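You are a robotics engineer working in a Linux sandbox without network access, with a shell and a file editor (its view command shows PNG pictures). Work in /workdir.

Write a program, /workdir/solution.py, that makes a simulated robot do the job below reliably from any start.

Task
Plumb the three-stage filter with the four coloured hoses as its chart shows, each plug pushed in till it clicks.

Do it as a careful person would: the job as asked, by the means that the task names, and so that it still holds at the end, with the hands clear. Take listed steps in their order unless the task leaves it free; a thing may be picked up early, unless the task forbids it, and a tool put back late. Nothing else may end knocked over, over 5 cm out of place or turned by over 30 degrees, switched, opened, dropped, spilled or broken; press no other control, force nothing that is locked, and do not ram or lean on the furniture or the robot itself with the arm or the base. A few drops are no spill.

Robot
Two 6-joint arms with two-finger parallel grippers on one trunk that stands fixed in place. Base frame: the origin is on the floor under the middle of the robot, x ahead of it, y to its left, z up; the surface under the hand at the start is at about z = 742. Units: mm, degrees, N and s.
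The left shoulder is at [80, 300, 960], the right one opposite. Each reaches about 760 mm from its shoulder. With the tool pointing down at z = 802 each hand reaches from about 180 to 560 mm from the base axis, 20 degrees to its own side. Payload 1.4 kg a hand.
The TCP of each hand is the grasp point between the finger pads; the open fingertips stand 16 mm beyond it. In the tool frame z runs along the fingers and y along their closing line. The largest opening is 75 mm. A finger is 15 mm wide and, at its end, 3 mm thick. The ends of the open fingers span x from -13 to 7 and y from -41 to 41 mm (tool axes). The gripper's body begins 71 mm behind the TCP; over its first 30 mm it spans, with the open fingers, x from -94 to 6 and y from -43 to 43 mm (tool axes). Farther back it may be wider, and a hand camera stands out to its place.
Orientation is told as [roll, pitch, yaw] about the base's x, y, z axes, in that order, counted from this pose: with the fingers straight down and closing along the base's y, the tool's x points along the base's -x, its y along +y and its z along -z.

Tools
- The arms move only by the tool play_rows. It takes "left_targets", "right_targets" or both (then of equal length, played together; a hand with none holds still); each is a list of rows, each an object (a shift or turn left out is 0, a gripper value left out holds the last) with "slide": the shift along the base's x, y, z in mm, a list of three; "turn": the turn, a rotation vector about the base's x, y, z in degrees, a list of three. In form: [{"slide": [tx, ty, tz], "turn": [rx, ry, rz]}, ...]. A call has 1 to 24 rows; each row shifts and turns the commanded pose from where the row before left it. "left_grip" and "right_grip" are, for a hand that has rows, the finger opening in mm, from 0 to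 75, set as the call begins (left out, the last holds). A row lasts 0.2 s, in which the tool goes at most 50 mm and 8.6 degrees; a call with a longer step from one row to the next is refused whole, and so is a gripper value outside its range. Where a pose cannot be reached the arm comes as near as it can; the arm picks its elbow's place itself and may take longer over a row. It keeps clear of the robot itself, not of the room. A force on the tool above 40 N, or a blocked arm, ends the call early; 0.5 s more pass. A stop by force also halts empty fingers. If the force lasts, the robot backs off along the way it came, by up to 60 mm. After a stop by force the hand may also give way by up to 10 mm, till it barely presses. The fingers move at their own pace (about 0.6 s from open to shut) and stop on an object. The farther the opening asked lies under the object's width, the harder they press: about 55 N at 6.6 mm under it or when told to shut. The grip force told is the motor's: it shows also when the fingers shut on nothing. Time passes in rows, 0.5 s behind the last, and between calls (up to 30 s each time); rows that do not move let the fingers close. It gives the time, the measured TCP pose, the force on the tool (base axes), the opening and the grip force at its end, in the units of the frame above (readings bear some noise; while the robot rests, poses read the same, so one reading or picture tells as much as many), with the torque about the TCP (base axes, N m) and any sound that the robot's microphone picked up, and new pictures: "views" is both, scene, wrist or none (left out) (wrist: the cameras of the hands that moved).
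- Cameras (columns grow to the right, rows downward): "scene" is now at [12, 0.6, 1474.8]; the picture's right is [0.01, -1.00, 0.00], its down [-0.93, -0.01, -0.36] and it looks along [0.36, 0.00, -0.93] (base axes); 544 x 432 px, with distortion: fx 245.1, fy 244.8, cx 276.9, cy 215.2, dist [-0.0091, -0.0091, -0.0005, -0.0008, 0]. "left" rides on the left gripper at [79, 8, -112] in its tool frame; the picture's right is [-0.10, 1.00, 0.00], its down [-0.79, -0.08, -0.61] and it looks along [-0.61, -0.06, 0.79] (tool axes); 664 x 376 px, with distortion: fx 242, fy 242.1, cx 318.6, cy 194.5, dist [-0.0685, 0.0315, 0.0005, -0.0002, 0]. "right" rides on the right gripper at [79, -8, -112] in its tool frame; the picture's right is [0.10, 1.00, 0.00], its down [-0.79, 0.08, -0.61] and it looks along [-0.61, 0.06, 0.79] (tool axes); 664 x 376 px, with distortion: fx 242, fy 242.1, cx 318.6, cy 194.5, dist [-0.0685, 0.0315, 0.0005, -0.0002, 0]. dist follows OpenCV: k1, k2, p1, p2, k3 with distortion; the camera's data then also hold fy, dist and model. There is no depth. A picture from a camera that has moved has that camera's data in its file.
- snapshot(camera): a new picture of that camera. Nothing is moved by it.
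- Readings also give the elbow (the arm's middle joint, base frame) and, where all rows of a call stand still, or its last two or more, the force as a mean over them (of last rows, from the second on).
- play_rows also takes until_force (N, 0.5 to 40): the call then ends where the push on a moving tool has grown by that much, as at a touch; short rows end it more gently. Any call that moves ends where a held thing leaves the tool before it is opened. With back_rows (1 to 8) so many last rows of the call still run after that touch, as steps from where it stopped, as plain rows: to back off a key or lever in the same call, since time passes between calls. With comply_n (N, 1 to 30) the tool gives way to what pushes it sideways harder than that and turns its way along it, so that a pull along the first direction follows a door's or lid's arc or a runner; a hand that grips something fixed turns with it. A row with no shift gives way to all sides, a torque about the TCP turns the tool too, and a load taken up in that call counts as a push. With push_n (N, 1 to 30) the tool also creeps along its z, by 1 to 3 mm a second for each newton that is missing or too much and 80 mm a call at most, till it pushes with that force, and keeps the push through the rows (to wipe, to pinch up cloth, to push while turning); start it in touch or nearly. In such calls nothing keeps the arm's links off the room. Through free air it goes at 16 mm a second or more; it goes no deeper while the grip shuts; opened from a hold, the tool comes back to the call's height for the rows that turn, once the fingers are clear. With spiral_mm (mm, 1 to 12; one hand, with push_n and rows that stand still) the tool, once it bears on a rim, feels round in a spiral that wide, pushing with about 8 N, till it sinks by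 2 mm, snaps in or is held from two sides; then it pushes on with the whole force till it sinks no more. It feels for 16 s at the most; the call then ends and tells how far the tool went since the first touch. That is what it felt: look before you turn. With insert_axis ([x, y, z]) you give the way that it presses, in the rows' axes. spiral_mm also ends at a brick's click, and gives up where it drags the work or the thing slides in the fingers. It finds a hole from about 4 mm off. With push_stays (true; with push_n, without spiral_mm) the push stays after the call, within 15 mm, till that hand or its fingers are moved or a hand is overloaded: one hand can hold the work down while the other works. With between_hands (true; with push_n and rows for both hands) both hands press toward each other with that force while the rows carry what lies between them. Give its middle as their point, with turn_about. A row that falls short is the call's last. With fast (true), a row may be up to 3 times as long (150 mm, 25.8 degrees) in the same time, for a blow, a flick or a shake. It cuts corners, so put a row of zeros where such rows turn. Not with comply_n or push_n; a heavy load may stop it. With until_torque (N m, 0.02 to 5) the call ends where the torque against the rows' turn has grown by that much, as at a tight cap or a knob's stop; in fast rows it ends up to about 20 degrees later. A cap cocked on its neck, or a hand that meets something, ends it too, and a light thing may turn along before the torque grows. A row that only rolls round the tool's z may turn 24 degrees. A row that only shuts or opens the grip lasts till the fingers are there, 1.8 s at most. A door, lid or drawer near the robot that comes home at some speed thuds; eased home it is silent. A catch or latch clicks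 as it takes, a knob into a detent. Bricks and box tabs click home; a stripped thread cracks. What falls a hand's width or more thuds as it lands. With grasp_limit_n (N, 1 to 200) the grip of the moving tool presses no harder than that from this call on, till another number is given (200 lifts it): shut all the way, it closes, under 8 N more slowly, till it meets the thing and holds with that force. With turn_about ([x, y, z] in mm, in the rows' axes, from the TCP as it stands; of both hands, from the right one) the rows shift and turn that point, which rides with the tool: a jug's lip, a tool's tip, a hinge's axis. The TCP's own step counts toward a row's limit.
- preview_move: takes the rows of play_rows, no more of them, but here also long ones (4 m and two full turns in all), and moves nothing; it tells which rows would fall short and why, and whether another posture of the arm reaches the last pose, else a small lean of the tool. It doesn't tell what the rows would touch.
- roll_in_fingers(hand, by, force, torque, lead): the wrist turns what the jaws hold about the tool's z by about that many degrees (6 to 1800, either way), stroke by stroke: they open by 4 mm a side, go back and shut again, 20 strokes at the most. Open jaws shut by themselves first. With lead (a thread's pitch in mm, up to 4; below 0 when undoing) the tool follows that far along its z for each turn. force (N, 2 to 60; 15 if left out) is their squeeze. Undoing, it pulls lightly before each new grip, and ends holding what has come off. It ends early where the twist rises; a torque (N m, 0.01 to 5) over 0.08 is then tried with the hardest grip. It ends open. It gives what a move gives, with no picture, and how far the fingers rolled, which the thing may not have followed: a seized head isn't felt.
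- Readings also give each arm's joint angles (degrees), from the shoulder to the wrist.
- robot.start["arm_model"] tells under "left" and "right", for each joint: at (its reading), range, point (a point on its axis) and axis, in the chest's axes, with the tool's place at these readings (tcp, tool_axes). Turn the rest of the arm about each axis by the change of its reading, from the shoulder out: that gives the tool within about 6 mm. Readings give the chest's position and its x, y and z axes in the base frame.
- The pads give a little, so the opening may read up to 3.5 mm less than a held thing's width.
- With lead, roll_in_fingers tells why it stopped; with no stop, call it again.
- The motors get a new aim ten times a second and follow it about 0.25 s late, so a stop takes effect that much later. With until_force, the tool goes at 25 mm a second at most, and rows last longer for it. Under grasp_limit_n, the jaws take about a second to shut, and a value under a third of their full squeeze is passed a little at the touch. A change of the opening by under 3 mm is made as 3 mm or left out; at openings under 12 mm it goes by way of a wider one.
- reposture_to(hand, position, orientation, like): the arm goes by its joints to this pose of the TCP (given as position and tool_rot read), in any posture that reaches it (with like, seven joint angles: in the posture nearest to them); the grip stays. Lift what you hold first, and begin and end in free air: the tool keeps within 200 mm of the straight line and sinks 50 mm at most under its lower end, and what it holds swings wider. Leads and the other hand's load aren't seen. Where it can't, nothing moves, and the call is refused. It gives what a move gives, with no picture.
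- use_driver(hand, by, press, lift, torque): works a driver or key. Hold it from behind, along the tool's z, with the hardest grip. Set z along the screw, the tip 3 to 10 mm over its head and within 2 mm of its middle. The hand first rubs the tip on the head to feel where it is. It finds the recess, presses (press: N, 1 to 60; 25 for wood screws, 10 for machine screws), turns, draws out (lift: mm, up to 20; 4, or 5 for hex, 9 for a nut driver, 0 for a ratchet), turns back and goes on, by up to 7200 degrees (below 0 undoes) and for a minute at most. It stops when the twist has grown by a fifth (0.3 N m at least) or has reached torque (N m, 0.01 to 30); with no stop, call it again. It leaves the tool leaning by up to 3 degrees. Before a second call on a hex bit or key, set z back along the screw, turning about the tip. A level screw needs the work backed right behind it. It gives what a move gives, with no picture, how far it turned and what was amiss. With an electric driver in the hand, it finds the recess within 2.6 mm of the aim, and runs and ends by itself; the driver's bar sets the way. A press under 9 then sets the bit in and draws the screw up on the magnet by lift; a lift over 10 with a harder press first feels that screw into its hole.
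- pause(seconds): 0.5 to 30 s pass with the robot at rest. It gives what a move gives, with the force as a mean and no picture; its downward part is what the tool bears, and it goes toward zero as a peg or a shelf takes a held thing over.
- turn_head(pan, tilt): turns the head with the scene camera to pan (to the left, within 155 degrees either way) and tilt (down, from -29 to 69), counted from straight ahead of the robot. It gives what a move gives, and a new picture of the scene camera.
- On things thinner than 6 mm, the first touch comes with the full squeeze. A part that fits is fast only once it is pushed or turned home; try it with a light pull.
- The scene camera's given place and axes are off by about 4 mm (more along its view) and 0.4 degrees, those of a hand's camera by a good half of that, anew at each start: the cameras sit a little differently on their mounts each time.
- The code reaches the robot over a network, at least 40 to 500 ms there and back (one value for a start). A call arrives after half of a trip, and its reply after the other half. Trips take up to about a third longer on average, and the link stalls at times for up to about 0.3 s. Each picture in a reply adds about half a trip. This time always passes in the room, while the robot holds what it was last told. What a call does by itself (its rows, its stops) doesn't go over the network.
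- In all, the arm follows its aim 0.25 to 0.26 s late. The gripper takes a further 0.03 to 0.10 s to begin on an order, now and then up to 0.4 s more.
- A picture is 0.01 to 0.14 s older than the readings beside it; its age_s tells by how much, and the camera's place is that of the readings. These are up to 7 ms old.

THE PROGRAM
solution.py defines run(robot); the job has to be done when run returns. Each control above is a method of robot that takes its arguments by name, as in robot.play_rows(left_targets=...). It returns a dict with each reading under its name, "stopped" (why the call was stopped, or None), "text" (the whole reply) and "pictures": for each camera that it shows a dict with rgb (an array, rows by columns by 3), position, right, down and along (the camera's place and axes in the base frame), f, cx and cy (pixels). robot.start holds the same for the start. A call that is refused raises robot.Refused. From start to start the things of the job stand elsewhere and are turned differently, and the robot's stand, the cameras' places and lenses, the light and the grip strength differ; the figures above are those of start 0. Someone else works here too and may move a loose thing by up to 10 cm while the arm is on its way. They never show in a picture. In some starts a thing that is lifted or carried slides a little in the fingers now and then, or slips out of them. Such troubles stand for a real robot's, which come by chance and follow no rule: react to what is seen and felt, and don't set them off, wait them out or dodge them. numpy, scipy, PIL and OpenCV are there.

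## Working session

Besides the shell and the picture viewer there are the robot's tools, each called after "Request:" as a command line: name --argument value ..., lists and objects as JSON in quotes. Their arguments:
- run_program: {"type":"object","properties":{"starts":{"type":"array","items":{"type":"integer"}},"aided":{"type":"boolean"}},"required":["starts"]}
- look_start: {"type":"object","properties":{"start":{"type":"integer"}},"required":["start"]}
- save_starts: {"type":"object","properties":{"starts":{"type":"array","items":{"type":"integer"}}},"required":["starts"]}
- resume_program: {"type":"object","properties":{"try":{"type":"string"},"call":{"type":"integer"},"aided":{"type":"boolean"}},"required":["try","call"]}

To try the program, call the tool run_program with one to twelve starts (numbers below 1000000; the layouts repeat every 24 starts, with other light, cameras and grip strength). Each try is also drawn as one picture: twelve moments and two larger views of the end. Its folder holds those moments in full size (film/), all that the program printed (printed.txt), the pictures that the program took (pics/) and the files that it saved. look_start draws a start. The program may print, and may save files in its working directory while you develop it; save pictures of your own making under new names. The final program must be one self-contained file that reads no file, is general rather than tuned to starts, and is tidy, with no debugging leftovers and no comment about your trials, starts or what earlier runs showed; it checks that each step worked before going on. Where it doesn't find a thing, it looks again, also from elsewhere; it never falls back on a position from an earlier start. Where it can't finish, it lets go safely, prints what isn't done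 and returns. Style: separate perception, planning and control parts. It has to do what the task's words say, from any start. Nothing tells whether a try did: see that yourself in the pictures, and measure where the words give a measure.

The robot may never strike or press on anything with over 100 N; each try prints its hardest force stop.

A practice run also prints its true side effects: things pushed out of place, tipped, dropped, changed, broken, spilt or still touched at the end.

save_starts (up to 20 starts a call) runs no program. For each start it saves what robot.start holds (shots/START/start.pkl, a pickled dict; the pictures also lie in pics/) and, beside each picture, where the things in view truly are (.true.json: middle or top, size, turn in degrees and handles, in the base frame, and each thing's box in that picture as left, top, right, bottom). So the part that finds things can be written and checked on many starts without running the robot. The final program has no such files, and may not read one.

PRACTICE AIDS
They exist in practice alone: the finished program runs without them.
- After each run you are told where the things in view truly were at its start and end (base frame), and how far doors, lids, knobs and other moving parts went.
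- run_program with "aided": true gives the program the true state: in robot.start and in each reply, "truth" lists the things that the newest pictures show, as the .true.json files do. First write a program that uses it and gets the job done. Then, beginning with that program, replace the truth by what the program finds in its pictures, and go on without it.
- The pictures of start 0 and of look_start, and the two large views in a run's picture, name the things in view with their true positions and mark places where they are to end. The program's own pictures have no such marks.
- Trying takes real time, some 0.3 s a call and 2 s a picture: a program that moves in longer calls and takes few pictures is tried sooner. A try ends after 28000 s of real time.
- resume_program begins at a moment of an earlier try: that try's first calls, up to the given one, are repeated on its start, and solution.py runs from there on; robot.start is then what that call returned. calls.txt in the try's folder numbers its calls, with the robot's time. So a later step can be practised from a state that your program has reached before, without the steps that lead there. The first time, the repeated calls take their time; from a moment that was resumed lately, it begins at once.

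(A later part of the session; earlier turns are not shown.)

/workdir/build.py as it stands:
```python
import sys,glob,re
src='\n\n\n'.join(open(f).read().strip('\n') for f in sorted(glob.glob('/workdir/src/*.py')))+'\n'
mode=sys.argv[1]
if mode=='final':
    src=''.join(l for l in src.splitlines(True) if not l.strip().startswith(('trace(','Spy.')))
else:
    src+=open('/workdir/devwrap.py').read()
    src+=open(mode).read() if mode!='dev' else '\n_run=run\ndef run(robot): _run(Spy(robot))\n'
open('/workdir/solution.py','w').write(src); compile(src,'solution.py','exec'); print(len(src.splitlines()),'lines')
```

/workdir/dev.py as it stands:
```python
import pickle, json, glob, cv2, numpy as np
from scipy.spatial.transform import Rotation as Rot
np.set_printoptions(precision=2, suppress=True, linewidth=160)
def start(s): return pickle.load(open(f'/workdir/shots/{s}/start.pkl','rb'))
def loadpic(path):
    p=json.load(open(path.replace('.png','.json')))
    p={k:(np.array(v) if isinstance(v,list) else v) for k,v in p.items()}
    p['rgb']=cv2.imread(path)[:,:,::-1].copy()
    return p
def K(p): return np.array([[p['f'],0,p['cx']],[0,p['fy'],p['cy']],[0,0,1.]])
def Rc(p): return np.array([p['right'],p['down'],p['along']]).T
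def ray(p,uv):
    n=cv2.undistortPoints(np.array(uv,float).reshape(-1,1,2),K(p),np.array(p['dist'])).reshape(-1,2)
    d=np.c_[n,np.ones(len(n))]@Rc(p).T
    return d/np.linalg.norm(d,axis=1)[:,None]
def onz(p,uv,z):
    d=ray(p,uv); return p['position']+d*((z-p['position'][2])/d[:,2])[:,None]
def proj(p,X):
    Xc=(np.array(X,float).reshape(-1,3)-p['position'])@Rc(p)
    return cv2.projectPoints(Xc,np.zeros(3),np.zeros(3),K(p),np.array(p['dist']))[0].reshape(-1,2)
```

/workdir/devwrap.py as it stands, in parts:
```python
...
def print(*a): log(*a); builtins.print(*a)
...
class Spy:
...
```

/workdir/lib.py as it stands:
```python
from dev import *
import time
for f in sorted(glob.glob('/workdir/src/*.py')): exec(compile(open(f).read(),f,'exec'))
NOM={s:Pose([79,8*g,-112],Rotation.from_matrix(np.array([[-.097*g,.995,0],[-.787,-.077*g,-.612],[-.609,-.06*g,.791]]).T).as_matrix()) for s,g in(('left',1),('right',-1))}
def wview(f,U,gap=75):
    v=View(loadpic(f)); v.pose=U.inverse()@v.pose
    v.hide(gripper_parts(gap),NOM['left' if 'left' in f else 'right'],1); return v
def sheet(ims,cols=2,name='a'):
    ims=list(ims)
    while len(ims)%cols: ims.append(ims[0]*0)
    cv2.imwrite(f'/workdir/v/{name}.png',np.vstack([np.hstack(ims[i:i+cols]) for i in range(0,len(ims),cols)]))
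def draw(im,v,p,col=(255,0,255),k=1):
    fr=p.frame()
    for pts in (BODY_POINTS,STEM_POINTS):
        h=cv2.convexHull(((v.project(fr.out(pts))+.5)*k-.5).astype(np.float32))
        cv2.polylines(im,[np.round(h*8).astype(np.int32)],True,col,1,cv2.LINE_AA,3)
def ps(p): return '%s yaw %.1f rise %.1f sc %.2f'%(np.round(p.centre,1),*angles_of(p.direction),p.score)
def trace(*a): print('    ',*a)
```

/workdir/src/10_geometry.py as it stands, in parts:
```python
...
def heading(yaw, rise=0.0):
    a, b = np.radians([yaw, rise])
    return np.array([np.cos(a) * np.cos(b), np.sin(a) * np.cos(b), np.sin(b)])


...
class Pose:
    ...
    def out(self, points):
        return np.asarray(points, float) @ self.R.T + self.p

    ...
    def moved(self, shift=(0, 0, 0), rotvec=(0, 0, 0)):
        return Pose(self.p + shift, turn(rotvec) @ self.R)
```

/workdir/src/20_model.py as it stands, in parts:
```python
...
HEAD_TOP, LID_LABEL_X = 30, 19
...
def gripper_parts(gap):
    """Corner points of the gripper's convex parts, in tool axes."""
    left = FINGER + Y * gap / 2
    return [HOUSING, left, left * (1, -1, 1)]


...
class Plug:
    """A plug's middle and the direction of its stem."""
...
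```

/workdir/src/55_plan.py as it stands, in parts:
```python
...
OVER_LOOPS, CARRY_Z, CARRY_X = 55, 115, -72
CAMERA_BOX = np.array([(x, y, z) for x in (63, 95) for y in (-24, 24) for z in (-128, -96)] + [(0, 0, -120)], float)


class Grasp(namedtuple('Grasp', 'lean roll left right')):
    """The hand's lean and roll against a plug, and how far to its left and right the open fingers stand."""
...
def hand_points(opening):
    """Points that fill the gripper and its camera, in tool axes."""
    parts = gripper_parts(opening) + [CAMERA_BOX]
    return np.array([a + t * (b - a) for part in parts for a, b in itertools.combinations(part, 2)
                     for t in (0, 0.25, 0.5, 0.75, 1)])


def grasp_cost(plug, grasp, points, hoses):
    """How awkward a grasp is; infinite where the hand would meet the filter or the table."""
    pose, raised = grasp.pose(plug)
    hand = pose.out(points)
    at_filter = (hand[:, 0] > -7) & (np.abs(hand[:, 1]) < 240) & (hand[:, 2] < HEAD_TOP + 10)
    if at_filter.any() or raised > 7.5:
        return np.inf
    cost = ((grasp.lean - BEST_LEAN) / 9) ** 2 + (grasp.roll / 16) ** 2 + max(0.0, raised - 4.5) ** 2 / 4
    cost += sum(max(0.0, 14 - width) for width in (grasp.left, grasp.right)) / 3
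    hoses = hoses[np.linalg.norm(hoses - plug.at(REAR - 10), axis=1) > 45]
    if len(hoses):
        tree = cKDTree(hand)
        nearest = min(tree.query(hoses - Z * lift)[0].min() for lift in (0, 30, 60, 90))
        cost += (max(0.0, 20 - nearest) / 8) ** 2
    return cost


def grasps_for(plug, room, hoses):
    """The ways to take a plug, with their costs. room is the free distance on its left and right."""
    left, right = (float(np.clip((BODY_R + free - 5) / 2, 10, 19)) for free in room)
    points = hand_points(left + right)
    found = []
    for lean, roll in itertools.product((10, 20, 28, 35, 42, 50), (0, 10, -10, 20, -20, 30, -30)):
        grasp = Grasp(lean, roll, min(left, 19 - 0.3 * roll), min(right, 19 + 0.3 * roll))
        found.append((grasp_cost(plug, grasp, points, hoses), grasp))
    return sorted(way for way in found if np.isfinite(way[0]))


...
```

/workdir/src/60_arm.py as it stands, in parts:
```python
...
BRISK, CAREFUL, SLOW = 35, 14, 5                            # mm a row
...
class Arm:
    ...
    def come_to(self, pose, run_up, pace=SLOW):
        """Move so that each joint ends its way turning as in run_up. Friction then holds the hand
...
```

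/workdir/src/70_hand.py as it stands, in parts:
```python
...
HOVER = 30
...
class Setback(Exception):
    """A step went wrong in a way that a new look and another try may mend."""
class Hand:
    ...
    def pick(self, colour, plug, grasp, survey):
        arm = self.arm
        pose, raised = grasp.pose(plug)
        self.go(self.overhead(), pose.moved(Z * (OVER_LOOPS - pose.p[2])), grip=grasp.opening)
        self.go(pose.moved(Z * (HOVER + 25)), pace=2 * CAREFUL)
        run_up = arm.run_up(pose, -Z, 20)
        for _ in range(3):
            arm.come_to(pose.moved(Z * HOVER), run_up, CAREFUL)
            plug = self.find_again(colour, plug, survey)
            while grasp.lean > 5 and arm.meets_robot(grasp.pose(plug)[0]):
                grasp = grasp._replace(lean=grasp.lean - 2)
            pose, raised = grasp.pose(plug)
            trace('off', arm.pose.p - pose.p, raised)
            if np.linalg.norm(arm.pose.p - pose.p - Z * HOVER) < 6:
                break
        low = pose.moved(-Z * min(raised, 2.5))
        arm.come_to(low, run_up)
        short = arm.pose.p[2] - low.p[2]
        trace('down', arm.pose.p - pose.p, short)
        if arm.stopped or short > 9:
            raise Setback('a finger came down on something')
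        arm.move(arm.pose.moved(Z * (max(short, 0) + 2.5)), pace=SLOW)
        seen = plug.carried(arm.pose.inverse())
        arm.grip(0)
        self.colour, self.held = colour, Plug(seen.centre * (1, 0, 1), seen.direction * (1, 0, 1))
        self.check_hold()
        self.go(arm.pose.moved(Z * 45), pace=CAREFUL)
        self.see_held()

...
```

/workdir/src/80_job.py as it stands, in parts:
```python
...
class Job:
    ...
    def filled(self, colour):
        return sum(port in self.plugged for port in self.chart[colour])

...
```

```bash
cd /workdir && cat > t41.py <<'E'
from lib import *
import re
np.set_printoptions(precision=1,suppress=True,linewidth=200)
rows=[]
for f in sorted(glob.glob('runs/*/log.txt')):
    if f<'runs/017': continue
    for l in open(f):
        m=re.search(r'grasp (\S+) (\w+) \[(.*?)\] yaw (\S+) rise (\S+) sc \S+ Grasp\(lean=(\S+), roll=(\S+), left=(\S+), right=(\S+)\)',l)
        if m:
            g=m.groups(); rows.append((f[5:-8],Plug([float(x) for x in g[2].split()],heading(float(g[3]),float(g[4]))),Grasp(*[float(x) for x in g[5:]]),float(g[0])))
rows+= [('2410',Plug((-64.9,127.3,-114.8),heading(37.7,-23.6)),None,0),('2417',Plug((-77.3,32.5,-115.2),heading(44.1,-26.4)),None,0)]
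ROOT=np.array([(-92,0,-44),(-92,25,-44)],float)
def front(plug,g,root=True):
    pose,_=g.pose(plug); P=hand_points(g.opening)
    if root:
        r=ROOT+Y*g.opening/2; P=np.vstack([P,r,r*(1,-1,1)])
    h=pose.out(P); h=h[(np.abs(h[:,1])<240)&(h[:,2]<HEAD_TOP+10)]
    return -h[:,0].max() if len(h) else 99
if __name__=='__main__':
    print(len(rows))
    c=np.array([(front(p,g,False),front(p,g)) for _,p,g,_ in rows if g])
    for t in (0,4,7,10,15,20): print(t,(c[:,0]<t).sum(),(c[:,1]<t).sum())
    for n,p,g,cost in rows:
        if g is None or front(p,g)<9:
            ways=grasps_for(p,(60,60),np.zeros((0,3)))
            print(n,ps(p)[:-8],g and (tuple(g)[:2],cost,round(front(p,g,False),1),round(front(p,g),1)),'|',' '.join('%.1f:(%d,%d)%.0f'%(k,w.lean,w.roll,front(p,w)) for k,w in ways[:9]))
E
python t41.py
```

```text
429
0 0 0
4 0 5
7 0 27
10 26 67
15 79 110
20 110 126
017_start0 [ -54.7  191.1 -118.3] yaw 19.1 rise -3.6 ((35.0, 0.0), 0.33, np.float64(11.8), np.float64(4.2)) | 0.0:(35,0)4 0.4:(35,-10)0 0.4:(35,10)10 0.6:(42,0)15 1.0:(42,-10)11 1.0:(42,10)21 2.8:(50,0)29 2.8:(35,20)16 3.1:(28,20)5
017_start0 [ -52.4 -198.7 -119.1] yaw -34.7 rise 1.5 ((35.0, 0.0), 0.0, np.float64(12.1), np.float64(3.1)) | 0.0:(35,0)3 0.6:(42,0)13 1.3:(35,-10)14 1.7:(28,-10)4 2.0:(42,-10)24 2.0:(42,10)4 2.8:(50,0)25 4.1:(50,-10)36 4.1:(50,10)16
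017_start0 [ -72.1   26.  -114.4] yaw 38.7 rise -29.6 ((35.0, 20.0), 1.9, np.float64(7.1), np.float64(4.4)) | 1.9:(35,20)4 2.5:(42,20)12 3.2:(50,10)10 4.7:(50,20)21 4.8:(35,30)16 5.5:(28,30)8 5.5:(42,30)24 7.6:(50,30)34
017_start11 [ -68.2  128.6 -114.6] yaw 39.4 rise -24.3 ((35.0, 20.0), 1.9, np.float64(10.8), np.float64(6.7)) | 1.0:(42,10)4 1.9:(35,20)7 2.5:(42,20)15 2.8:(50,0)3 3.2:(50,10)13 4.7:(50,20)25 4.8:(35,30)18 5.5:(28,30)10 5.5:(42,30)27
017_start12 [ -67.6  126.7 -113.8] yaw 38.7 rise -25.4 ((35.0, 20.0), 1.9, np.float64(8.2), np.float64(4.4)) | 1.9:(35,20)4 2.5:(42,20)12 3.2:(50,10)11 4.7:(50,20)22 4.8:(35,30)16 5.5:(28,30)8 5.5:(42,30)24 7.6:(50,30)35
017_start19 [ -68.9  125.9 -114.3] yaw 39.0 rise -24.8 ((35.0, 20.0), 1.91, np.float64(10.5), np.float64(6.6)) | 1.0:(42,10)4 1.9:(35,20)7 2.5:(42,20)15 2.8:(50,0)3 3.2:(50,10)13 4.7:(50,20)24 4.8:(35,30)18 5.5:(28,30)10 5.5:(42,30)27
017_start8 [ -52.4   74.2 -119.3] yaw 17.8 rise -0.0 ((35.0, 0.0), 1.33, np.float64(16.6), np.float64(8.3)) | 0.0:(35,0)8 0.6:(42,0)20 1.2:(35,-10)4 1.2:(35,10)14 1.6:(28,10)3 1.9:(42,-10)15 1.9:(42,10)26 2.8:(50,0)33 4.1:(50,-10)29
017_start8 [ -52.3   74.  -119.4] yaw 18.0 rise -0.5 ((35.0, 0.0), 1.33, np.float64(15.4), np.float64(7.3)) | 0.0:(35,0)7 0.6:(42,0)19 1.2:(35,10)13 1.2:(35,-10)3 1.5:(28,10)2 1.9:(42,10)25 1.9:(42,-10)14 2.8:(50,0)32 4.1:(50,10)38
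017_start8 [ -52.    74.4 -119.3] yaw 17.6 rise -0.6 ((35.0, 0.0), 1.33, np.float64(15.2), np.float64(7.1)) | 0.0:(35,0)7 0.6:(42,0)18 1.1:(35,-10)3 1.1:(35,10)13 1.5:(28,10)1 1.8:(42,-10)14 1.8:(42,10)24 2.8:(50,0)32 4.0:(50,-10)27
017_start8 [ -52.2   74.2 -119.4] yaw 18.3 rise 0.1 ((35.0, 0.0), 1.33, np.float64(16.3), np.float64(8.0)) | 0.0:(35,0)8 0.6:(42,0)19 1.3:(35,-10)4 1.3:(35,10)14 1.7:(28,10)3 2.1:(42,-10)15 2.1:(42,10)25 2.8:(50,0)33 4.2:(50,-10)28
017_start8 [ -80.8  -79.5 -114.5] yaw 44.4 rise -27.6 ((35.0, 10.0), 0.49, np.float64(10.3), np.float64(8.1)) | 0.4:(35,10)8 1.0:(42,10)15 1.9:(35,20)20 2.5:(28,20)13 2.5:(42,20)27 2.8:(50,0)12 3.2:(50,10)23 4.7:(50,20)36 4.8:(35,30)33
017_start8 [ -67.5   23.8 -116. ] yaw 40.5 rise -23.5 ((35.0, 20.0), 1.95, np.float64(12.0), np.float64(7.7)) | 1.0:(42,10)4 1.9:(35,20)8 2.5:(42,20)16 2.8:(50,0)3 3.2:(50,10)14 4.7:(50,20)25 4.8:(35,30)20 5.5:(28,30)11 5.5:(42,30)28
017_start8 [ -63.   126.3 -115.2] yaw 36.1 rise -25.3 ((42.0, 20.0), 3.43, np.float64(11.7), np.float64(6.4)) | 2.5:(42,20)6 3.2:(50,10)6 4.7:(50,20)16 4.8:(35,30)9 5.5:(42,30)18 7.6:(50,30)28
018_start26 [ -92.4   32.  -114. ] yaw 48.5 rise -30.9 ((35.0, 0.0), 1.6, np.float64(9.0), np.float64(8.6)) | 0.0:(35,0)9 0.4:(35,10)19 0.6:(42,0)14 1.0:(28,10)14 1.0:(42,10)25 1.9:(35,20)32 2.5:(28,20)26 2.5:(42,20)38 2.8:(50,0)21
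018_start27 [ -74.2  134.1 -114.1] yaw 43.4 rise -24.3 ((35.0, 10.0), 0.62, np.float64(7.2), np.float64(4.1)) | 0.4:(35,10)4 1.0:(42,10)11 1.9:(35,20)16 2.5:(28,20)8 2.5:(42,20)23 2.8:(50,0)9 3.2:(50,10)20 4.7:(50,20)33 4.8:(35,30)28
018_start27 [ -75.4 -135.7 -115.9] yaw -45.2 rise -23.7 ((35.0, -10.0), 0.71, np.float64(10.1), np.float64(6.9)) | 0.4:(35,-10)7 1.0:(42,-10)14 1.9:(35,-20)19 2.5:(28,-20)12 2.5:(42,-20)26 2.8:(50,0)11 3.2:(50,-10)23 4.7:(50,-20)36 4.8:(35,-30)32
018_start29 [ -71.3 -237.9 -114.5] yaw -41.2 rise -28.0 ((35.0, 0.0), 0.29, np.float64(7.2), np.float64(7.2)) | 0.0:(35,0)7 0.4:(35,-10)33 0.6:(42,0)15 1.0:(28,-10)26 1.0:(42,-10)40 1.9:(35,-20)45 2.5:(28,-20)51 2.5:(42,-20)47 2.8:(20,0)9
018_start29 [ -74.5   25.7 -114.6] yaw 39.5 rise -28.5 ((35.0, 20.0), 1.9, np.float64(11.6), np.float64(8.6)) | 1.0:(42,10)5 1.9:(35,20)9 2.5:(42,20)16 2.8:(50,0)4 3.2:(50,10)14 4.7:(50,20)25 4.8:(35,30)20 5.5:(28,30)13 5.5:(42,30)28
018_start29 [ -74.4  132.7 -114.6] yaw 43.0 rise -23.7 ((35.0, 10.0), 0.86, np.float64(7.9), np.float64(4.7)) | 0.4:(35,10)5 1.0:(42,10)12 1.9:(35,20)16 2.5:(28,20)9 2.5:(42,20)24 2.8:(50,0)10 3.2:(50,10)21 4.7:(50,20)33 4.8:(35,30)29
018_start31 [ -69.3  126.9 -114.1] yaw 39.3 rise -25.2 ((35.0, 20.0), 1.9, np.float64(10.6), np.float64(6.8)) | 1.0:(42,10)4 1.9:(35,20)7 2.5:(42,20)15 2.8:(50,0)3 3.2:(50,10)13 4.7:(50,20)24 4.8:(35,30)18 5.5:(28,30)10 5.5:(42,30)27
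018_start34 [ -71.5  132.8 -113.9] yaw 40.5 rise -26.2 ((35.0, 20.0), 1.9, np.float64(12.4), np.float64(8.7)) | 1.0:(42,10)5 1.9:(35,20)9 2.5:(42,20)16 2.8:(50,0)4 3.2:(50,10)14 4.7:(50,20)26 4.8:(35,30)21 5.5:(28,30)13 5.5:(42,30)29
018_start40 [ -80.2   32.7 -114.7] yaw 44.4 rise -28.6 ((35.0, 10.0), 1.89, np.float64(8.5), np.float64(6.5)) | 0.4:(35,10)7 1.0:(42,10)13 1.9:(35,20)18 2.5:(28,20)12 2.5:(42,20)25 2.8:(50,0)10 3.2:(50,10)21 4.7:(50,20)34 4.8:(35,30)31
018_start40 [ -70.3  128.6 -115.1] yaw 40.0 rise -25.4 ((35.0, 20.0), 1.9, np.float64(11.8), np.float64(8.0)) | 1.0:(42,10)5 1.9:(35,20)8 2.5:(42,20)16 2.8:(50,0)4 3.2:(50,10)14 4.7:(50,20)25 4.8:(35,30)20 5.5:(28,30)12 5.5:(42,30)28
019_start25 [ -71.6  -28.2 -114.1] yaw -41.4 rise -27.5 ((35.0, -20.0), 1.9, np.float64(11.5), np.float64(8.2)) | 1.0:(42,-10)4 1.9:(35,-20)8 2.5:(42,-20)16 2.8:(50,0)3 3.2:(50,-10)13 4.7:(50,-20)25 4.8:(35,-30)20 5.5:(28,-30)13 5.5:(42,-30)28
019_start25 [ -50.5  -21.1 -114.7] yaw -30.8 rise -25.5 ((50.0, -20.0), 8.24, np.float64(8.5), np.float64(1.3)) | 4.7:(50,-20)1 7.6:(50,-30)12
019_start25 [ -80.   -33.8 -114.2] yaw -45.5 rise -28.1 ((35.0, -10.0), 1.89, np.float64(9.6), np.float64(7.5)) | 0.4:(35,-10)7 1.0:(42,-10)14 1.9:(35,-20)19 2.5:(28,-20)13 2.5:(42,-20)26 2.8:(50,0)11 3.2:(50,-10)22 4.7:(50,-20)35 4.8:(35,-30)32
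019_start25 [ -73.3 -133.9 -116.3] yaw -44.7 rise -22.6 ((35.0, -10.0), 1.1, np.float64(9.1), np.float64(5.6)) | 0.4:(35,-10)6 1.0:(42,-10)13 1.9:(35,-20)17 2.5:(28,-20)10 2.5:(42,-20)25 2.8:(50,0)10 3.2:(50,-10)22 4.7:(50,-20)35 4.8:(35,-30)30
019_start41 [ -66.8   23.8 -115.7] yaw 38.4 rise -24.6 ((35.0, 20.0), 1.9, np.float64(8.3), np.float64(4.3)) | 1.9:(35,20)4 2.5:(42,20)12 2.8:(50,0)1 3.2:(50,10)11 4.7:(50,20)22 4.8:(35,30)16 5.5:(28,30)7 5.5:(42,30)24 7.6:(50,30)35
019_start41 [ -77.7  136.2 -114.9] yaw 44.8 rise -25.1 ((35.0, 10.0), 0.5, np.float64(10.5), np.float64(7.6)) | 0.4:(35,10)8 0.6:(42,0)4 1.0:(42,10)14 1.9:(35,20)19 2.5:(28,20)12 2.5:(42,20)27 2.8:(50,0)12 3.2:(50,10)23 4.7:(50,20)36
019_start42 [ -59.7   19.8 -116.3] yaw 35.7 rise -22.2 ((42.0, 20.0), 4.26, np.float64(13.1), np.float64(6.9)) | 2.5:(42,20)7 3.2:(50,10)7 4.7:(50,20)17 4.8:(35,30)9 5.5:(42,30)18 7.6:(50,30)29
019_start42 [ -48.7 -142.9 -118.3] yaw -23.8 rise 2.9 ((28.0, -10.0), 3.86, np.float64(11.8), np.float64(2.9)) | 0.0:(35,0)6 0.6:(42,0)17 0.9:(35,-10)14 0.9:(35,10)0 1.4:(28,-10)3 1.6:(42,-10)25 1.6:(42,10)11 2.8:(50,0)30 3.7:(50,-10)39
019_start50 [ -83.1  133.7 -114.3] yaw 47.0 rise -24.8 ((28.0, 10.0), 2.5, np.float64(9.9), np.float64(8.5)) | 0.4:(35,10)15 0.6:(42,0)10 1.0:(28,10)8 1.0:(42,10)21 1.9:(35,20)27 2.5:(28,20)20 2.5:(42,20)34 2.8:(50,0)18 3.2:(50,-10)10
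019_start55 [ -81.6   32.2 -114.5] yaw 44.4 rise -29.2 ((35.0, 10.0), 0.39, np.float64(9.2), np.float64(7.4)) | 0.4:(35,10)7 1.0:(42,10)14 1.9:(35,20)19 2.5:(28,20)12 2.5:(42,20)26 2.8:(50,0)11 3.2:(50,10)22 4.7:(50,20)35 4.8:(35,30)32
019_start55 [ -44.7   26.3 -114.8] yaw 26.9 rise -27.6 ((50.0, 30.0), 10.96, np.float64(7.2), np.float64(0.1)) | 7.6:(50,30)0
021_start48 [ -52.7 -198.9 -118.9] yaw -35.0 rise 2.2 ((35.0, 0.0), 0.0, np.float64(13.4), np.float64(4.3)) | 0.0:(35,0)4 0.6:(42,0)14 1.3:(35,-10)15 1.7:(28,-10)5 2.0:(42,-10)26 2.0:(42,10)5 2.8:(50,0)26 4.1:(50,-10)38 4.1:(50,10)17
021_start53 [ -71.7   27.  -115.1] yaw 38.6 rise -26.5 ((35.0, 20.0), 1.9, np.float64(10.7), np.float64(7.2)) | 1.0:(42,10)4 1.9:(35,20)7 2.5:(42,20)15 2.8:(50,0)4 3.2:(50,10)13 4.7:(50,20)25 4.8:(35,30)19 5.5:(28,30)11 5.5:(42,30)27
021_start64 [ -79.8   31.8 -114.6] yaw 44.2 rise -28.5 ((35.0, 10.0), 1.89, np.float64(8.1), np.float64(6.1)) | 0.4:(35,10)6 1.0:(42,10)13 1.9:(35,20)18 2.5:(28,20)11 2.5:(42,20)25 2.8:(50,0)10 3.2:(50,10)21 4.7:(50,20)33 4.8:(35,30)30
021_start64 [ -65.1  126.  -114.8] yaw 36.6 rise -26.1 ((42.0, 20.0), 3.37, np.float64(12.9), np.float64(7.8)) | 2.5:(42,20)8 3.2:(50,10)7 4.7:(50,20)18 4.8:(35,30)11 5.5:(42,30)19 7.6:(50,30)30
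021_start66 [ -80.4   37.  -114.9] yaw 45.0 rise -27.4 ((35.0, 10.0), 0.39, np.float64(10.5), np.float64(8.2)) | 0.4:(35,10)8 1.0:(42,10)15 1.9:(35,20)20 2.5:(28,20)13 2.5:(42,20)27 2.8:(50,0)12 3.2:(50,10)23 4.7:(50,20)36 4.8:(35,30)33
021_start67 [ -66.4  125.3 -114.6] yaw 39.2 rise -23.1 ((35.0, 20.0), 2.1, np.float64(10.5), np.float64(6.1)) | 1.0:(42,10)3 1.9:(35,20)6 2.5:(42,20)14 2.8:(50,0)3 3.2:(50,10)13 4.7:(50,20)24 4.8:(35,30)18 5.5:(28,30)9 5.5:(42,30)27
021_start67 [ -76.3 -136.9 -115.7] yaw -45.5 rise -24.7 ((35.0, -10.0), 0.56, np.float64(10.0), np.float64(7.0)) | 0.4:(35,-10)7 1.0:(42,-10)14 1.9:(35,-20)19 2.5:(28,-20)12 2.5:(42,-20)26 2.8:(50,0)11 3.2:(50,-10)22 4.7:(50,-20)35 4.8:(35,-30)32
021_start79 [ -80.5   34.5 -114.7] yaw 44.7 rise -28.4 ((35.0, 10.0), 0.39, np.float64(9.3), np.float64(7.2)) | 0.4:(35,10)7 1.0:(42,10)14 1.9:(35,20)19 2.5:(28,20)12 2.5:(42,20)26 2.8:(50,0)11 3.2:(50,10)22 4.7:(50,20)35 4.8:(35,30)32
022_start28 [ -80.2   32.5 -114.8] yaw 44.8 rise -28.1 ((35.0, 10.0), 0.39, np.float64(9.4), np.float64(7.2)) | 0.4:(35,10)7 1.0:(42,10)14 1.9:(35,20)19 2.5:(28,20)12 2.5:(42,20)26 2.8:(50,0)11 3.2:(50,10)22 4.7:(50,20)35 4.8:(35,30)32
022_start37 [ -79.2   36.9 -115.3] yaw 45.6 rise -26.1 ((35.0, 10.0), 0.39, np.float64(11.2), np.float64(8.6)) | 0.4:(35,10)9 0.6:(42,0)4 1.0:(42,10)15 1.9:(35,20)21 2.5:(28,20)14 2.5:(42,20)28 2.8:(50,0)12 3.2:(50,10)24 4.7:(20,20)7
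022_start37 [ -78.3  134.1 -114.4] yaw 44.6 rise -24.4 ((35.0, 10.0), 0.79, np.float64(11.8), np.float64(8.7)) | 0.4:(35,10)9 0.6:(42,0)5 1.0:(42,10)16 1.9:(35,20)21 2.5:(28,20)13 2.5:(42,20)28 2.8:(50,0)13 3.2:(50,-10)6 3.2:(50,10)24
022_start48 [ -52.8 -198.9 -118.8] yaw -35.3 rise 2.3 ((35.0, 0.0), 0.0, np.float64(13.6), np.float64(4.4)) | 0.0:(35,0)4 0.6:(42,0)14 1.2:(35,-10)15 1.6:(28,-10)5 1.9:(42,-10)26 1.9:(42,10)6 2.8:(50,0)26 4.0:(50,-10)38 4.0:(50,10)17
022_start48 [ -72.6   25.4 -114.8] yaw 39.4 rise -28.1 ((35.0, 20.0), 1.9, np.float64(10.1), np.float64(7.0)) | 1.0:(42,10)4 1.9:(35,20)7 2.5:(42,20)15 2.8:(50,0)3 3.2:(50,10)13 4.7:(50,20)24 4.8:(35,30)19 5.5:(28,30)11 5.5:(42,30)27
022_start48 [ -82.   130.7 -113.7] yaw 44.4 rise -29.0 ((35.0, 10.0), 0.45, np.float64(9.9), np.float64(8.0)) | 0.4:(35,10)8 1.0:(42,10)14 1.9:(35,20)20 2.5:(28,20)13 2.5:(42,20)27 2.8:(50,0)12 3.2:(50,10)23 4.7:(50,20)35 4.8:(35,30)32
022_start61 [ -80.6  135.1 -115.1] yaw 46.4 rise -23.9 ((28.0, 10.0), 1.0, np.float64(8.0), np.float64(6.3)) | 0.4:(35,10)13 0.6:(42,0)8 1.0:(28,10)6 1.0:(42,10)19 1.9:(35,20)25 2.5:(28,20)18 2.5:(42,20)32 2.8:(50,0)16 3.2:(50,-10)8
022_start72 [ -52.9 -198.7 -118.8] yaw -35.6 rise 2.6 ((35.0, 0.0), 0.0, np.float64(14.0), np.float64(4.8)) | 0.0:(35,0)5 0.6:(42,0)15 1.2:(35,-10)16 1.7:(28,-10)6 1.9:(42,-10)26 1.9:(42,10)6 2.8:(50,0)26 4.0:(50,-10)38 4.0:(50,10)17
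022_start72 [ -68.2   23.7 -115.2] yaw 38.5 rise -26.3 ((35.0, 20.0), 1.9, np.float64(7.4), np.float64(3.9)) | 1.9:(35,20)4 2.5:(42,20)12 3.2:(50,10)10 4.7:(50,20)21 4.8:(35,30)15 5.5:(28,30)7 5.5:(42,30)24 7.6:(50,30)34
022_start72 [ -71.1  125.5 -114.1] yaw 39.9 rise -26.8 ((35.0, 20.0), 1.9, np.float64(10.7), np.float64(7.3)) | 1.0:(42,10)4 1.9:(35,20)7 2.5:(42,20)15 2.8:(50,0)3 3.2:(50,10)13 4.7:(50,20)24 4.8:(35,30)19 5.5:(28,30)11 5.5:(42,30)27
022_start85 [ -52.9 -157.1 -119.3] yaw -23.7 rise 0.9 ((35.0, 0.0), 0.0, np.float64(16.9), np.float64(7.2)) | 0.0:(35,0)7 0.6:(42,0)18 1.3:(35,-10)15 1.3:(35,10)1 1.7:(28,-10)4 2.1:(42,-10)26 2.1:(42,10)12 2.8:(50,0)31 4.2:(50,-10)39
022_start85 [ -75.4  134.2 -114.7] yaw 44.1 rise -23.8 ((35.0, 10.0), 0.77, np.float64(9.4), np.float64(6.2)) | 0.4:(35,10)6 1.0:(42,10)13 1.9:(35,20)18 2.5:(28,20)11 2.5:(42,20)26 2.8:(50,0)11 3.2:(50,10)22 4.7:(50,20)35 4.8:(35,30)31
2410 [ -64.9  127.3 -114.8] yaw 37.7 rise -23.6 None | 1.9:(35,20)3 2.5:(42,20)11 2.8:(50,0)1 3.2:(50,10)10 4.7:(50,20)21 4.8:(35,30)14 5.5:(28,30)6 5.5:(42,30)23 7.6:(50,30)34
2417 [ -77.3   32.5 -115.2] yaw 44.1 rise -26.4 None | 0.4:(35,10)6 1.0:(42,10)12 1.9:(35,20)17 2.5:(28,20)10 2.5:(42,20)25 2.8:(50,0)10 3.2:(50,10)21 4.7:(50,20)33 4.8:(35,30)30
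```

```bash
cd /workdir && grep -A14 -m1 "rise -2.*Grasp" runs/022_start72/log.txt | cut -c1-190; cat > t42.py <<'E'
from t41 import *
num=lambda s:np.array([float(x) for x in s.split()])
out=[]
for f in sorted(glob.glob('runs/*/log.txt')):
    if f<'runs/018': continue
    L=open(f).read().split('\n'); last={}; side=None
    for i,l in enumerate(L):
        m=re.match(r'\d+ \S+ snapshot (left|right)',l)
        if m: side=m.group(1)
        m=re.search(r'look True \d+ \[(.*?)\] \[(.*?)\]',l)
        if m: last[side]=(num(m.group(1)),num(m.group(2)))
        m=re.search(r'grasp (\S+) (\w+) \[(.*?)\] yaw (\S+) rise (\S+) sc \S+ Grasp\(lean=(\S+), roll=(\S+), left=(\S+), right=(\S+)\)',l)
        if m and m.group(2)==side:
            g=m.groups(); p=Plug(num(g[2]),heading(float(g[3]),float(g[4]))); w=Grasp(*[float(x) for x in g[5:]])
            for k in L[i+1:i+14]:
                if 'survey' in k: break
                q=re.search(r'look (True|False) \d+ \[(.*?)\] \[(.*?)\]',k)
                if q:
                    if q.group(1)=='True' and front(p,w)<30:
                        ds,dt=num(q.group(2))-last[side][0],num(q.group(3))-last[side][1]
                        pose,_=w.pose(p); r=pose.R@np.array([-92,-np.sign(float(g[3]))*40,-44])
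                        out.append((ds+np.cross(np.radians(dt),r))[0])
                    break
out=np.array(out); print(len(out),np.percentile(out,[1,5,25,50,75,95,99,100]))
E
python t42.py
```

```text
    grasp 2.17 right [ -87.8 -246.  -115.2] yaw -52.4 rise -23.8 sc 0.99 Grasp(lean=28, roll=0, left=19.0, right=19.0)
95 178.9 l 19 [246.8, 500.7, 981.4] [-3.3, -19.6, 42.8] F [-1.7, -2.9, -3.6] gap 74.9 0.0   
96 182.6 r 13 [261.1, -126.6, 928.2] [3.8, -18.7, -3.9] F [1.1, -1.1, 0.8] gap 74.9 0.1   
97 None snapshot right  
    look True 15 [ 2.2 -4.3 -1.8] [-1.3  1.6  2.1]
    survey [ 335.3 -133.   754. ] yaw -53.1 rise -23.4 sc 1.10
98 186.6 r 8 [327.7, -117.6, 927.2] [2.3, -4.7, -54.4] F [-4.5, -2.0, -2.3] gap 38.1 0.1   
99 188.2 r 4 [325.0, -117.3, 827.5] [2.2, -4.1, -55.2] F [-1.0, -0.9, 1.2] gap 38.1 0.1   
100 189.9 r 4 [326.0, -118.0, 801.6] [2.0, -3.6, -55.5] F [0.3, 0.7, 1.0] gap 38.1 0.0   
101 None snapshot right  
    look False 0 [ 2.2 -4.3 -1.8] [-1.3  1.6  2.1]
    hover [ 336.7 -131.6  753.3] yaw -53.4 rise -22.4 sc 0.76 [ 336.7 -131.6  753.3] yaw -53.4 rise -22.4 sc 0.98
    off [-0.7 -1.2 32.9] 0.0
102 193.2 r 9 [327.5, -116.4, 767.3] [2.1, -5.2, -55.6] F [0.0, -0.1, 0.3] gap 38.1 0.0   
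    down [ 0.7  0.4 -1.4] -1.39
104 [-3.4 -2.   0.4  1.8  2.5  3.9  5.4  5.7]
```

```bash
cd /workdir && python - <<'E'
def sub(f,a,b):
    s=open(f).read(); assert s.count(a)==1,(f,a,s.count(a)); open(f,'w').write(s.replace(a,b))
sub('src/55_plan.py',"""+ [(0, 0, -120)], float)
""","""+ [(0, 0, -120)], float)
FINGER_ROOT = np.array([(x, y, -44) for x in (-92, -40) for y in (0, 25)], float)
FILTER_BERTH = 18                               # how far the hand should keep from the filter's front
""")
sub('src/55_plan.py',"""    parts = gripper_parts(opening) + [CAMERA_BOX]
""","""    root = FINGER_ROOT + Y * opening / 2
    parts = gripper_parts(opening) + [root, root * (1, -1, 1), CAMERA_BOX]
""")
sub('src/55_plan.py',"""    at_filter = (hand[:, 0] > -7) & (np.abs(hand[:, 1]) < 240) & (hand[:, 2] < HEAD_TOP + 10)
    if at_filter.any() or raised > 7.5:
        return np.inf
""","""    facing = (np.abs(hand[:, 1]) < 240) & (hand[:, 2] < HEAD_TOP + 10)
    berth = -hand[facing, 0].max(initial=-FILTER_BERTH)
    if berth < 0 or raised > 7.5:
        return np.inf
""")
sub('src/55_plan.py',"""    cost += sum(max(0.0, 14 - width) for width in (grasp.left, grasp.right)) / 3
""","""    cost += ((FILTER_BERTH - berth) / 7) ** 2
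    cost += sum(max(0.0, 14 - width) for width in (grasp.left, grasp.right)) / 3
""")
sub('src/70_hand.py',"""            arm.come_to(pose.moved(Z * HOVER), run_up, CAREFUL)
""","""            arm.come_to(pose.moved(Z * HOVER), run_up, CAREFUL)
            if arm.stopped:
                raise Setback('the hand met something')
""")
E
diff -r keep/src_07 src; cat > t43.py <<'E'
from t41 import *
from collections import Counter
C=Counter(); cl=[]
for n,p,g,cost in rows:
    room=(60,60) if g is None else tuple(2*w+5-8 if w<19 and not (abs(19-.3*abs(g.roll)-w)<.01) else 60 for w in (g.left,g.right))
    ways=grasps_for(p,room,np.zeros((0,3)))
    if not ways: print('none',n,ps(p)); continue
    w=ways[0][1]; C[w.lean,abs(w.roll)]+=1; cl.append(front(p,w))
    if front(p,w)<11 or g is None: print(n,ps(p),tuple(w),round(front(p,w),1))
print(sorted(C.items())); print(Counter((g.lean,abs(g.roll)) for _,_,g,_ in rows if g)); print([(t,(np.array(cl)<t).sum()) for t in (4,7,10,15)])
E
python t43.py
```

```text
diff -r keep/src_07/55_plan.py src/55_plan.py
101a102,103
> FINGER_ROOT = np.array([(x, y, -44) for x in (-92, -40) for y in (0, 25)], float)
> FILTER_BERTH = 18                               # how far the hand should keep from the filter's front
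145c147,148
<     parts = gripper_parts(opening) + [CAMERA_BOX]
---
>     root = FINGER_ROOT + Y * opening / 2
>     parts = gripper_parts(opening) + [root, root * (1, -1, 1), CAMERA_BOX]
154,155c157,159
<     at_filter = (hand[:, 0] > -7) & (np.abs(hand[:, 1]) < 240) & (hand[:, 2] < HEAD_TOP + 10)
<     if at_filter.any() or raised > 7.5:
---
>     facing = (np.abs(hand[:, 1]) < 240) & (hand[:, 2] < HEAD_TOP + 10)
>     berth = -hand[facing, 0].max(initial=-FILTER_BERTH)
>     if berth < 0 or raised > 7.5:
157a162
>     cost += ((FILTER_BERTH - berth) / 7) ** 2
diff -r keep/src_07/70_hand.py src/70_hand.py
105a106,107
>             if arm.stopped:
>                 raise Setback('the hand met something')
none 019_start28 [ -26.3 -216.9 -116.2] yaw -20.8 rise -20.8 sc 0.00
019_start28 [ -64.4   23.5 -115.8] yaw 37.7 rise -24.4 sc 0.00 (42, 20, 13.0, 19.0) 9.8
none 019_start55 [ -44.7   26.3 -114.8] yaw 26.9 rise -27.6 sc 0.00
021_start66 [ -66.3  126.4 -115.1] yaw 37.4 rise -25.0 sc 0.00 (42, 20, 13.0, 19.0) 10.8
2410 [ -64.9  127.3 -114.8] yaw 37.7 rise -23.6 sc 0.00 (42, 20, 13.0, 19.0) 11.4
2417 [ -77.3   32.5 -115.2] yaw 44.1 rise -26.4 sc 0.00 (42, 10, 16.0, 19.0) 12.3
[((35, 0), 277), ((35, 10), 46), ((35, 20), 10), ((42, 0), 15), ((42, 10), 41), ((42, 20), 30), ((42, 30), 1), ((50, 20), 6), ((50, 30), 1)]
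Counter({(35.0, 0.0): 213, (35.0, 10.0): 118, (35.0, 20.0): 31, (28.0, 0.0): 23, (42.0, 20.0): 9, (28.0, 10.0): 9, (42.0, 10.0): 8, (42.0, 0.0): 5, (10.0, 0.0): 3, (20.0, 0.0): 2, (50.0, 30.0): 2, (10.0, 20.0): 1, (50.0, 20.0): 1, (10.0, 10.0): 1, (42.0, 30.0): 1})
[(4, np.int64(0)), (7, np.int64(0)), (10, np.int64(1)), (15, np.int64(55))]
```

```bash
cd /workdir && grep -n -B6 -A16 "grasp .*-26.3 -216.9" runs/019_start28/log.txt | cut -c1-170; grep -n -A12 "grasp .*-44.7   26.3" runs/019_start55/log.txt | cut -c1-170; cat >> t43.py <<'E'
for p in (Plug((-26.3,-216.9,-116.2),heading(-20.8,-20.8)),Plug((-44.7,26.3,-114.8),heading(26.9,-27.6))):
    for lean,roll in itertools.product((42,50,56),(20,30)):
        roll*=np.sign(p.direction[1]); g=Grasp(lean,roll,min(19,19-.3*roll),min(19,19+.3*roll))
        pose,r=g.pose(p); h=pose.out(hand_points(g.opening)); f=(np.abs(h[:,1])<240)&(h[:,2]<40); k=h[f][h[f,0].argmax()]
        print(lean,roll,round(r,1),k)
E
python t43.py | tail -12
```

```text
207-    places {'blue': [-27.0, -219.0]}
208-122 227.0 r 11 [321.2, -210.9, 924.2] [0.9, -17.3, -0.7] F [-3.2, -1.6, -1.3] gap 74.9 0.0   
209-123 None snapshot right [([466.0, -117.0, 870.0], 90.0, 90), ([447.0, -207.0, 753.0], 55.0, 67)] 
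210-    look True 15 [14.4 -3.4 -1.9] [-0.6 -0.2 -0.2]
211-    survey [ 460.8 -209.4  753.3] yaw -21.0 rise -20.8 sc 1.09
212-    room (np.float64(35.0), np.float64(35.0))
213:    grasp 11.95 right [ -26.3 -216.9 -116.2] yaw -20.8 rise -20.8 sc 1.09 Grasp(lean=50, roll=-30, left=19.0, right=10.0)
214-124 230.2 r 7 [432.8, -197.9, 930.7] [30.5, -22.6, -45.2] F [-1.9, -0.4, -0.2] gap 29.4 0.1   
215-125 231.9 r 4 [435.0, -199.7, 824.1] [31.4, -22.7, -45.8] F [0.3, -0.1, 2.9] gap 29.4 0.1   
216-126 233.6 r 4 [431.7, -199.4, 798.2] [30.9, -22.6, -45.8] F [-4.1, -0.3, 2.0] gap 29.4 0.1   
217-127 None snapshot right [([466.0, -117.0, 870.0], 90.0, 90), ([447.0, -207.0, 753.0], 55.0, 67)] 
218-    look False 3 [14.4 -3.4 -1.9] [-0.6 -0.2 -0.2]
219-    hover [ 457.  -208.4  754.5] yaw -19.3 rise -23.5 sc 0.56 [ 457.  -208.4  754.5] yaw -19.3 rise -23.5 sc 0.95
220-    off [ 3.1 -0.8 28. ] 0.0
221-128 236.9 r 8 [428.5, -197.7, 769.7] [29.2, -20.0, -43.1] F [0.9, 1.0, 1.7] gap 29.4 0.1   
222-    down [-0.1  0.9 -0.5] -0.47
223-129 237.9 r 1 [428.6, -198.0, 769.9] [29.2, -20.0, -43.1] F [0.0, 1.3, -0.4] gap 29.4 0.1   
224-130 239.2 r 1 [428.6, -198.1, 769.9] [29.2, -20.0, -43.1] F [0.6, -0.1, -0.5] gap 14.3 54.2   
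225-131 240.7 r 4 [426.8, -198.4, 811.7] [28.9, -19.8, -43.0] F [4.1, 1.6, -3.0] gap 14.3 53.6   
226-132 None snapshot right [([466.0, -117.0, 870.0], 90.0, 90), ([446.0, -202.0, 795.0], 57.0, 65)] 
227-    look True 5 [16.6 -5.  -2.3] [-0.3 -0.7  1. ]
228-    held [-20.3   0.4  37.5] [-62.3   1.1  78.2] 0.16 [ 458.9 -204.1  795.4] yaw -16.6 rise -24.6 sc 0.70 tip [  -8.6 -217.3  -83.4]
229-133 243.8 r 8 [357.7, -194.2, 891.5] [1.2, -50.7, -2.9] F [-1.1, -1.9, -4.0] gap 14.3 53.7   
366:    grasp 10.96 right [ -44.7   26.3 -114.8] yaw 26.9 rise -27.6 sc 0.88 Grasp(lean=50, roll=30, left=10.0, right=19.0)
367-205 335.8 r 8 [422.6, -21.2, 922.8] [-28.5, -14.0, 50.6] F [-5.2, -6.7, -2.1] gap 29.1 0.0   
368-206 337.3 r 4 [427.6, -23.1, 825.1] [-28.9, -15.1, 50.5] F [-2.1, -1.5, 2.0] gap 29.1 0.0   
369-207 338.7 r 4 [431.6, -26.6, 816.4] [-30.8, -16.2, 50.2] F [-2.8, -0.5, 6.6] gap 29.2 0.6   
370-208 None snapshot right [([430.0, -13.0, 754.0], 133.0, 65), ([466.0, -123.0, 870.0], 90.0, 89)] 
371-    look True 7 [ 3.7  4.3 -0. ] [ 2.1 -0.3  0.1]
372-    hover [441.4  -8.9 753.9] yaw 28.8 rise -26.4 sc 0.65 [441.4  -8.9 753.9] yaw 28.8 rise -26.4 sc 1.00
373-    both [442.   -8.5 753.1] yaw 28.7 rise -25.9 sc 1.00
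374-    off [ 5.6 -5.4 48.8] 0.0
375-209 340.7 r 4 [433.6, -22.3, 812.1] [-32.0, -18.5, 51.4] F [-7.8, -5.9, 11.9] gap 29.5 1.6   
376-210 None snapshot right [([430.0, -13.0, 754.0], 133.0, 65), ([466.0, -123.0, 870.0], 90.0, 89)] 
377-    look True 7 [5.9 1.6 1.2] [ 2.  -0.5 -0.1]
378-    hover [441.4  -8.8 753.8] yaw 29.1 rise -26.2 sc 0.62 [441.4  -8.8 753.8] yaw 29.1 rise -26.3 sc 1.00
42 -20.0 0.0 [  30.1 -230.8  -21.2]
42 -30.0 0.0 [   4.4 -232.1  -28.8]
50 -20.0 0.0 [  18.3 -227.6  -13. ]
50 -30.0 0.4 [   2.7 -237.6  -18.5]
56 -20.0 0.3 [   9.  -224.6   -7.8]
56 -30.0 0.7 [  -5.8 -234.7  -14.4]
42 20.0 0.0 [ 19.6  51.  -27.3]
42 30.0 0.0 [ 10.8  67.9 -27.7]
50 20.0 0.0 [  9.1  47.  -17.8]
50 30.0 0.0 [ -0.1  64.4 -18.4]
56 20.0 0.0 [  0.8  43.3 -11.6]
56 30.0 0.0 [ -8.5  60.8 -12.3]
```

```bash
cd /workdir && sed -i 's/itertools.product((10, 20, 28, 35, 42, 50), /itertools.product((10, 20, 28, 35, 42, 50, FLAT_LEAN), /' src/55_plan.py && grep -n "FLAT_LEAN" src/*.py && python t43.py | head -7 && cat > e9.py <<'E'

_fetch=Job.fetch
def fetch(self,side,colour,view,plugs,goals,least_lean=0):
    if self.filled(colour)==1 and not self.setbacks[colour]: least_lean=55
    return _fetch(self,side,colour,view,plugs,goals,least_lean)
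Job.fetch=fetch
_run=run
def run(robot): _run(Spy(robot))
E
python build.py e9.py
```

```text
src/55_plan.py:99:LEAST_LEAN, BEST_LEAN, FLAT_LEAN = 28, 35, 55   # of the fingers for pushing a plug in, from square to it
src/55_plan.py:177:    for lean, roll in itertools.product((10, 20, 28, 35, 42, 50, FLAT_LEAN), (0, 10, -10, 20, -20, 30, -30)):
src/70_hand.py:258:        self.take_in_port(port, FLAT_LEAN)
019_start28 [ -26.3 -216.9 -116.2] yaw -20.8 rise -20.8 sc 0.00 (55, -30, 19.0, 10.0) 4.4
019_start28 [ -64.4   23.5 -115.8] yaw 37.7 rise -24.4 sc 0.00 (42, 20, 13.0, 19.0) 9.8
019_start55 [ -44.7   26.3 -114.8] yaw 26.9 rise -27.6 sc 0.00 (55, 30, 10.0, 19.0) 7.1
021_start66 [ -66.3  126.4 -115.1] yaw 37.4 rise -25.0 sc 0.00 (42, 20, 13.0, 19.0) 10.8
2410 [ -64.9  127.3 -114.8] yaw 37.7 rise -23.6 sc 0.00 (42, 20, 13.0, 19.0) 11.4
2417 [ -77.3   32.5 -115.2] yaw 44.1 rise -26.4 sc 0.00 (42, 10, 16.0, 19.0) 12.3
[((35, 0), 277), ((35, 10), 46), ((35, 20), 10), ((42, 0), 15), ((42, 10), 41), ((42, 20), 30), ((42, 30), 1), ((50, 20), 6), ((50, 30), 1), ((55, 30), 2)]
1920 lines
```

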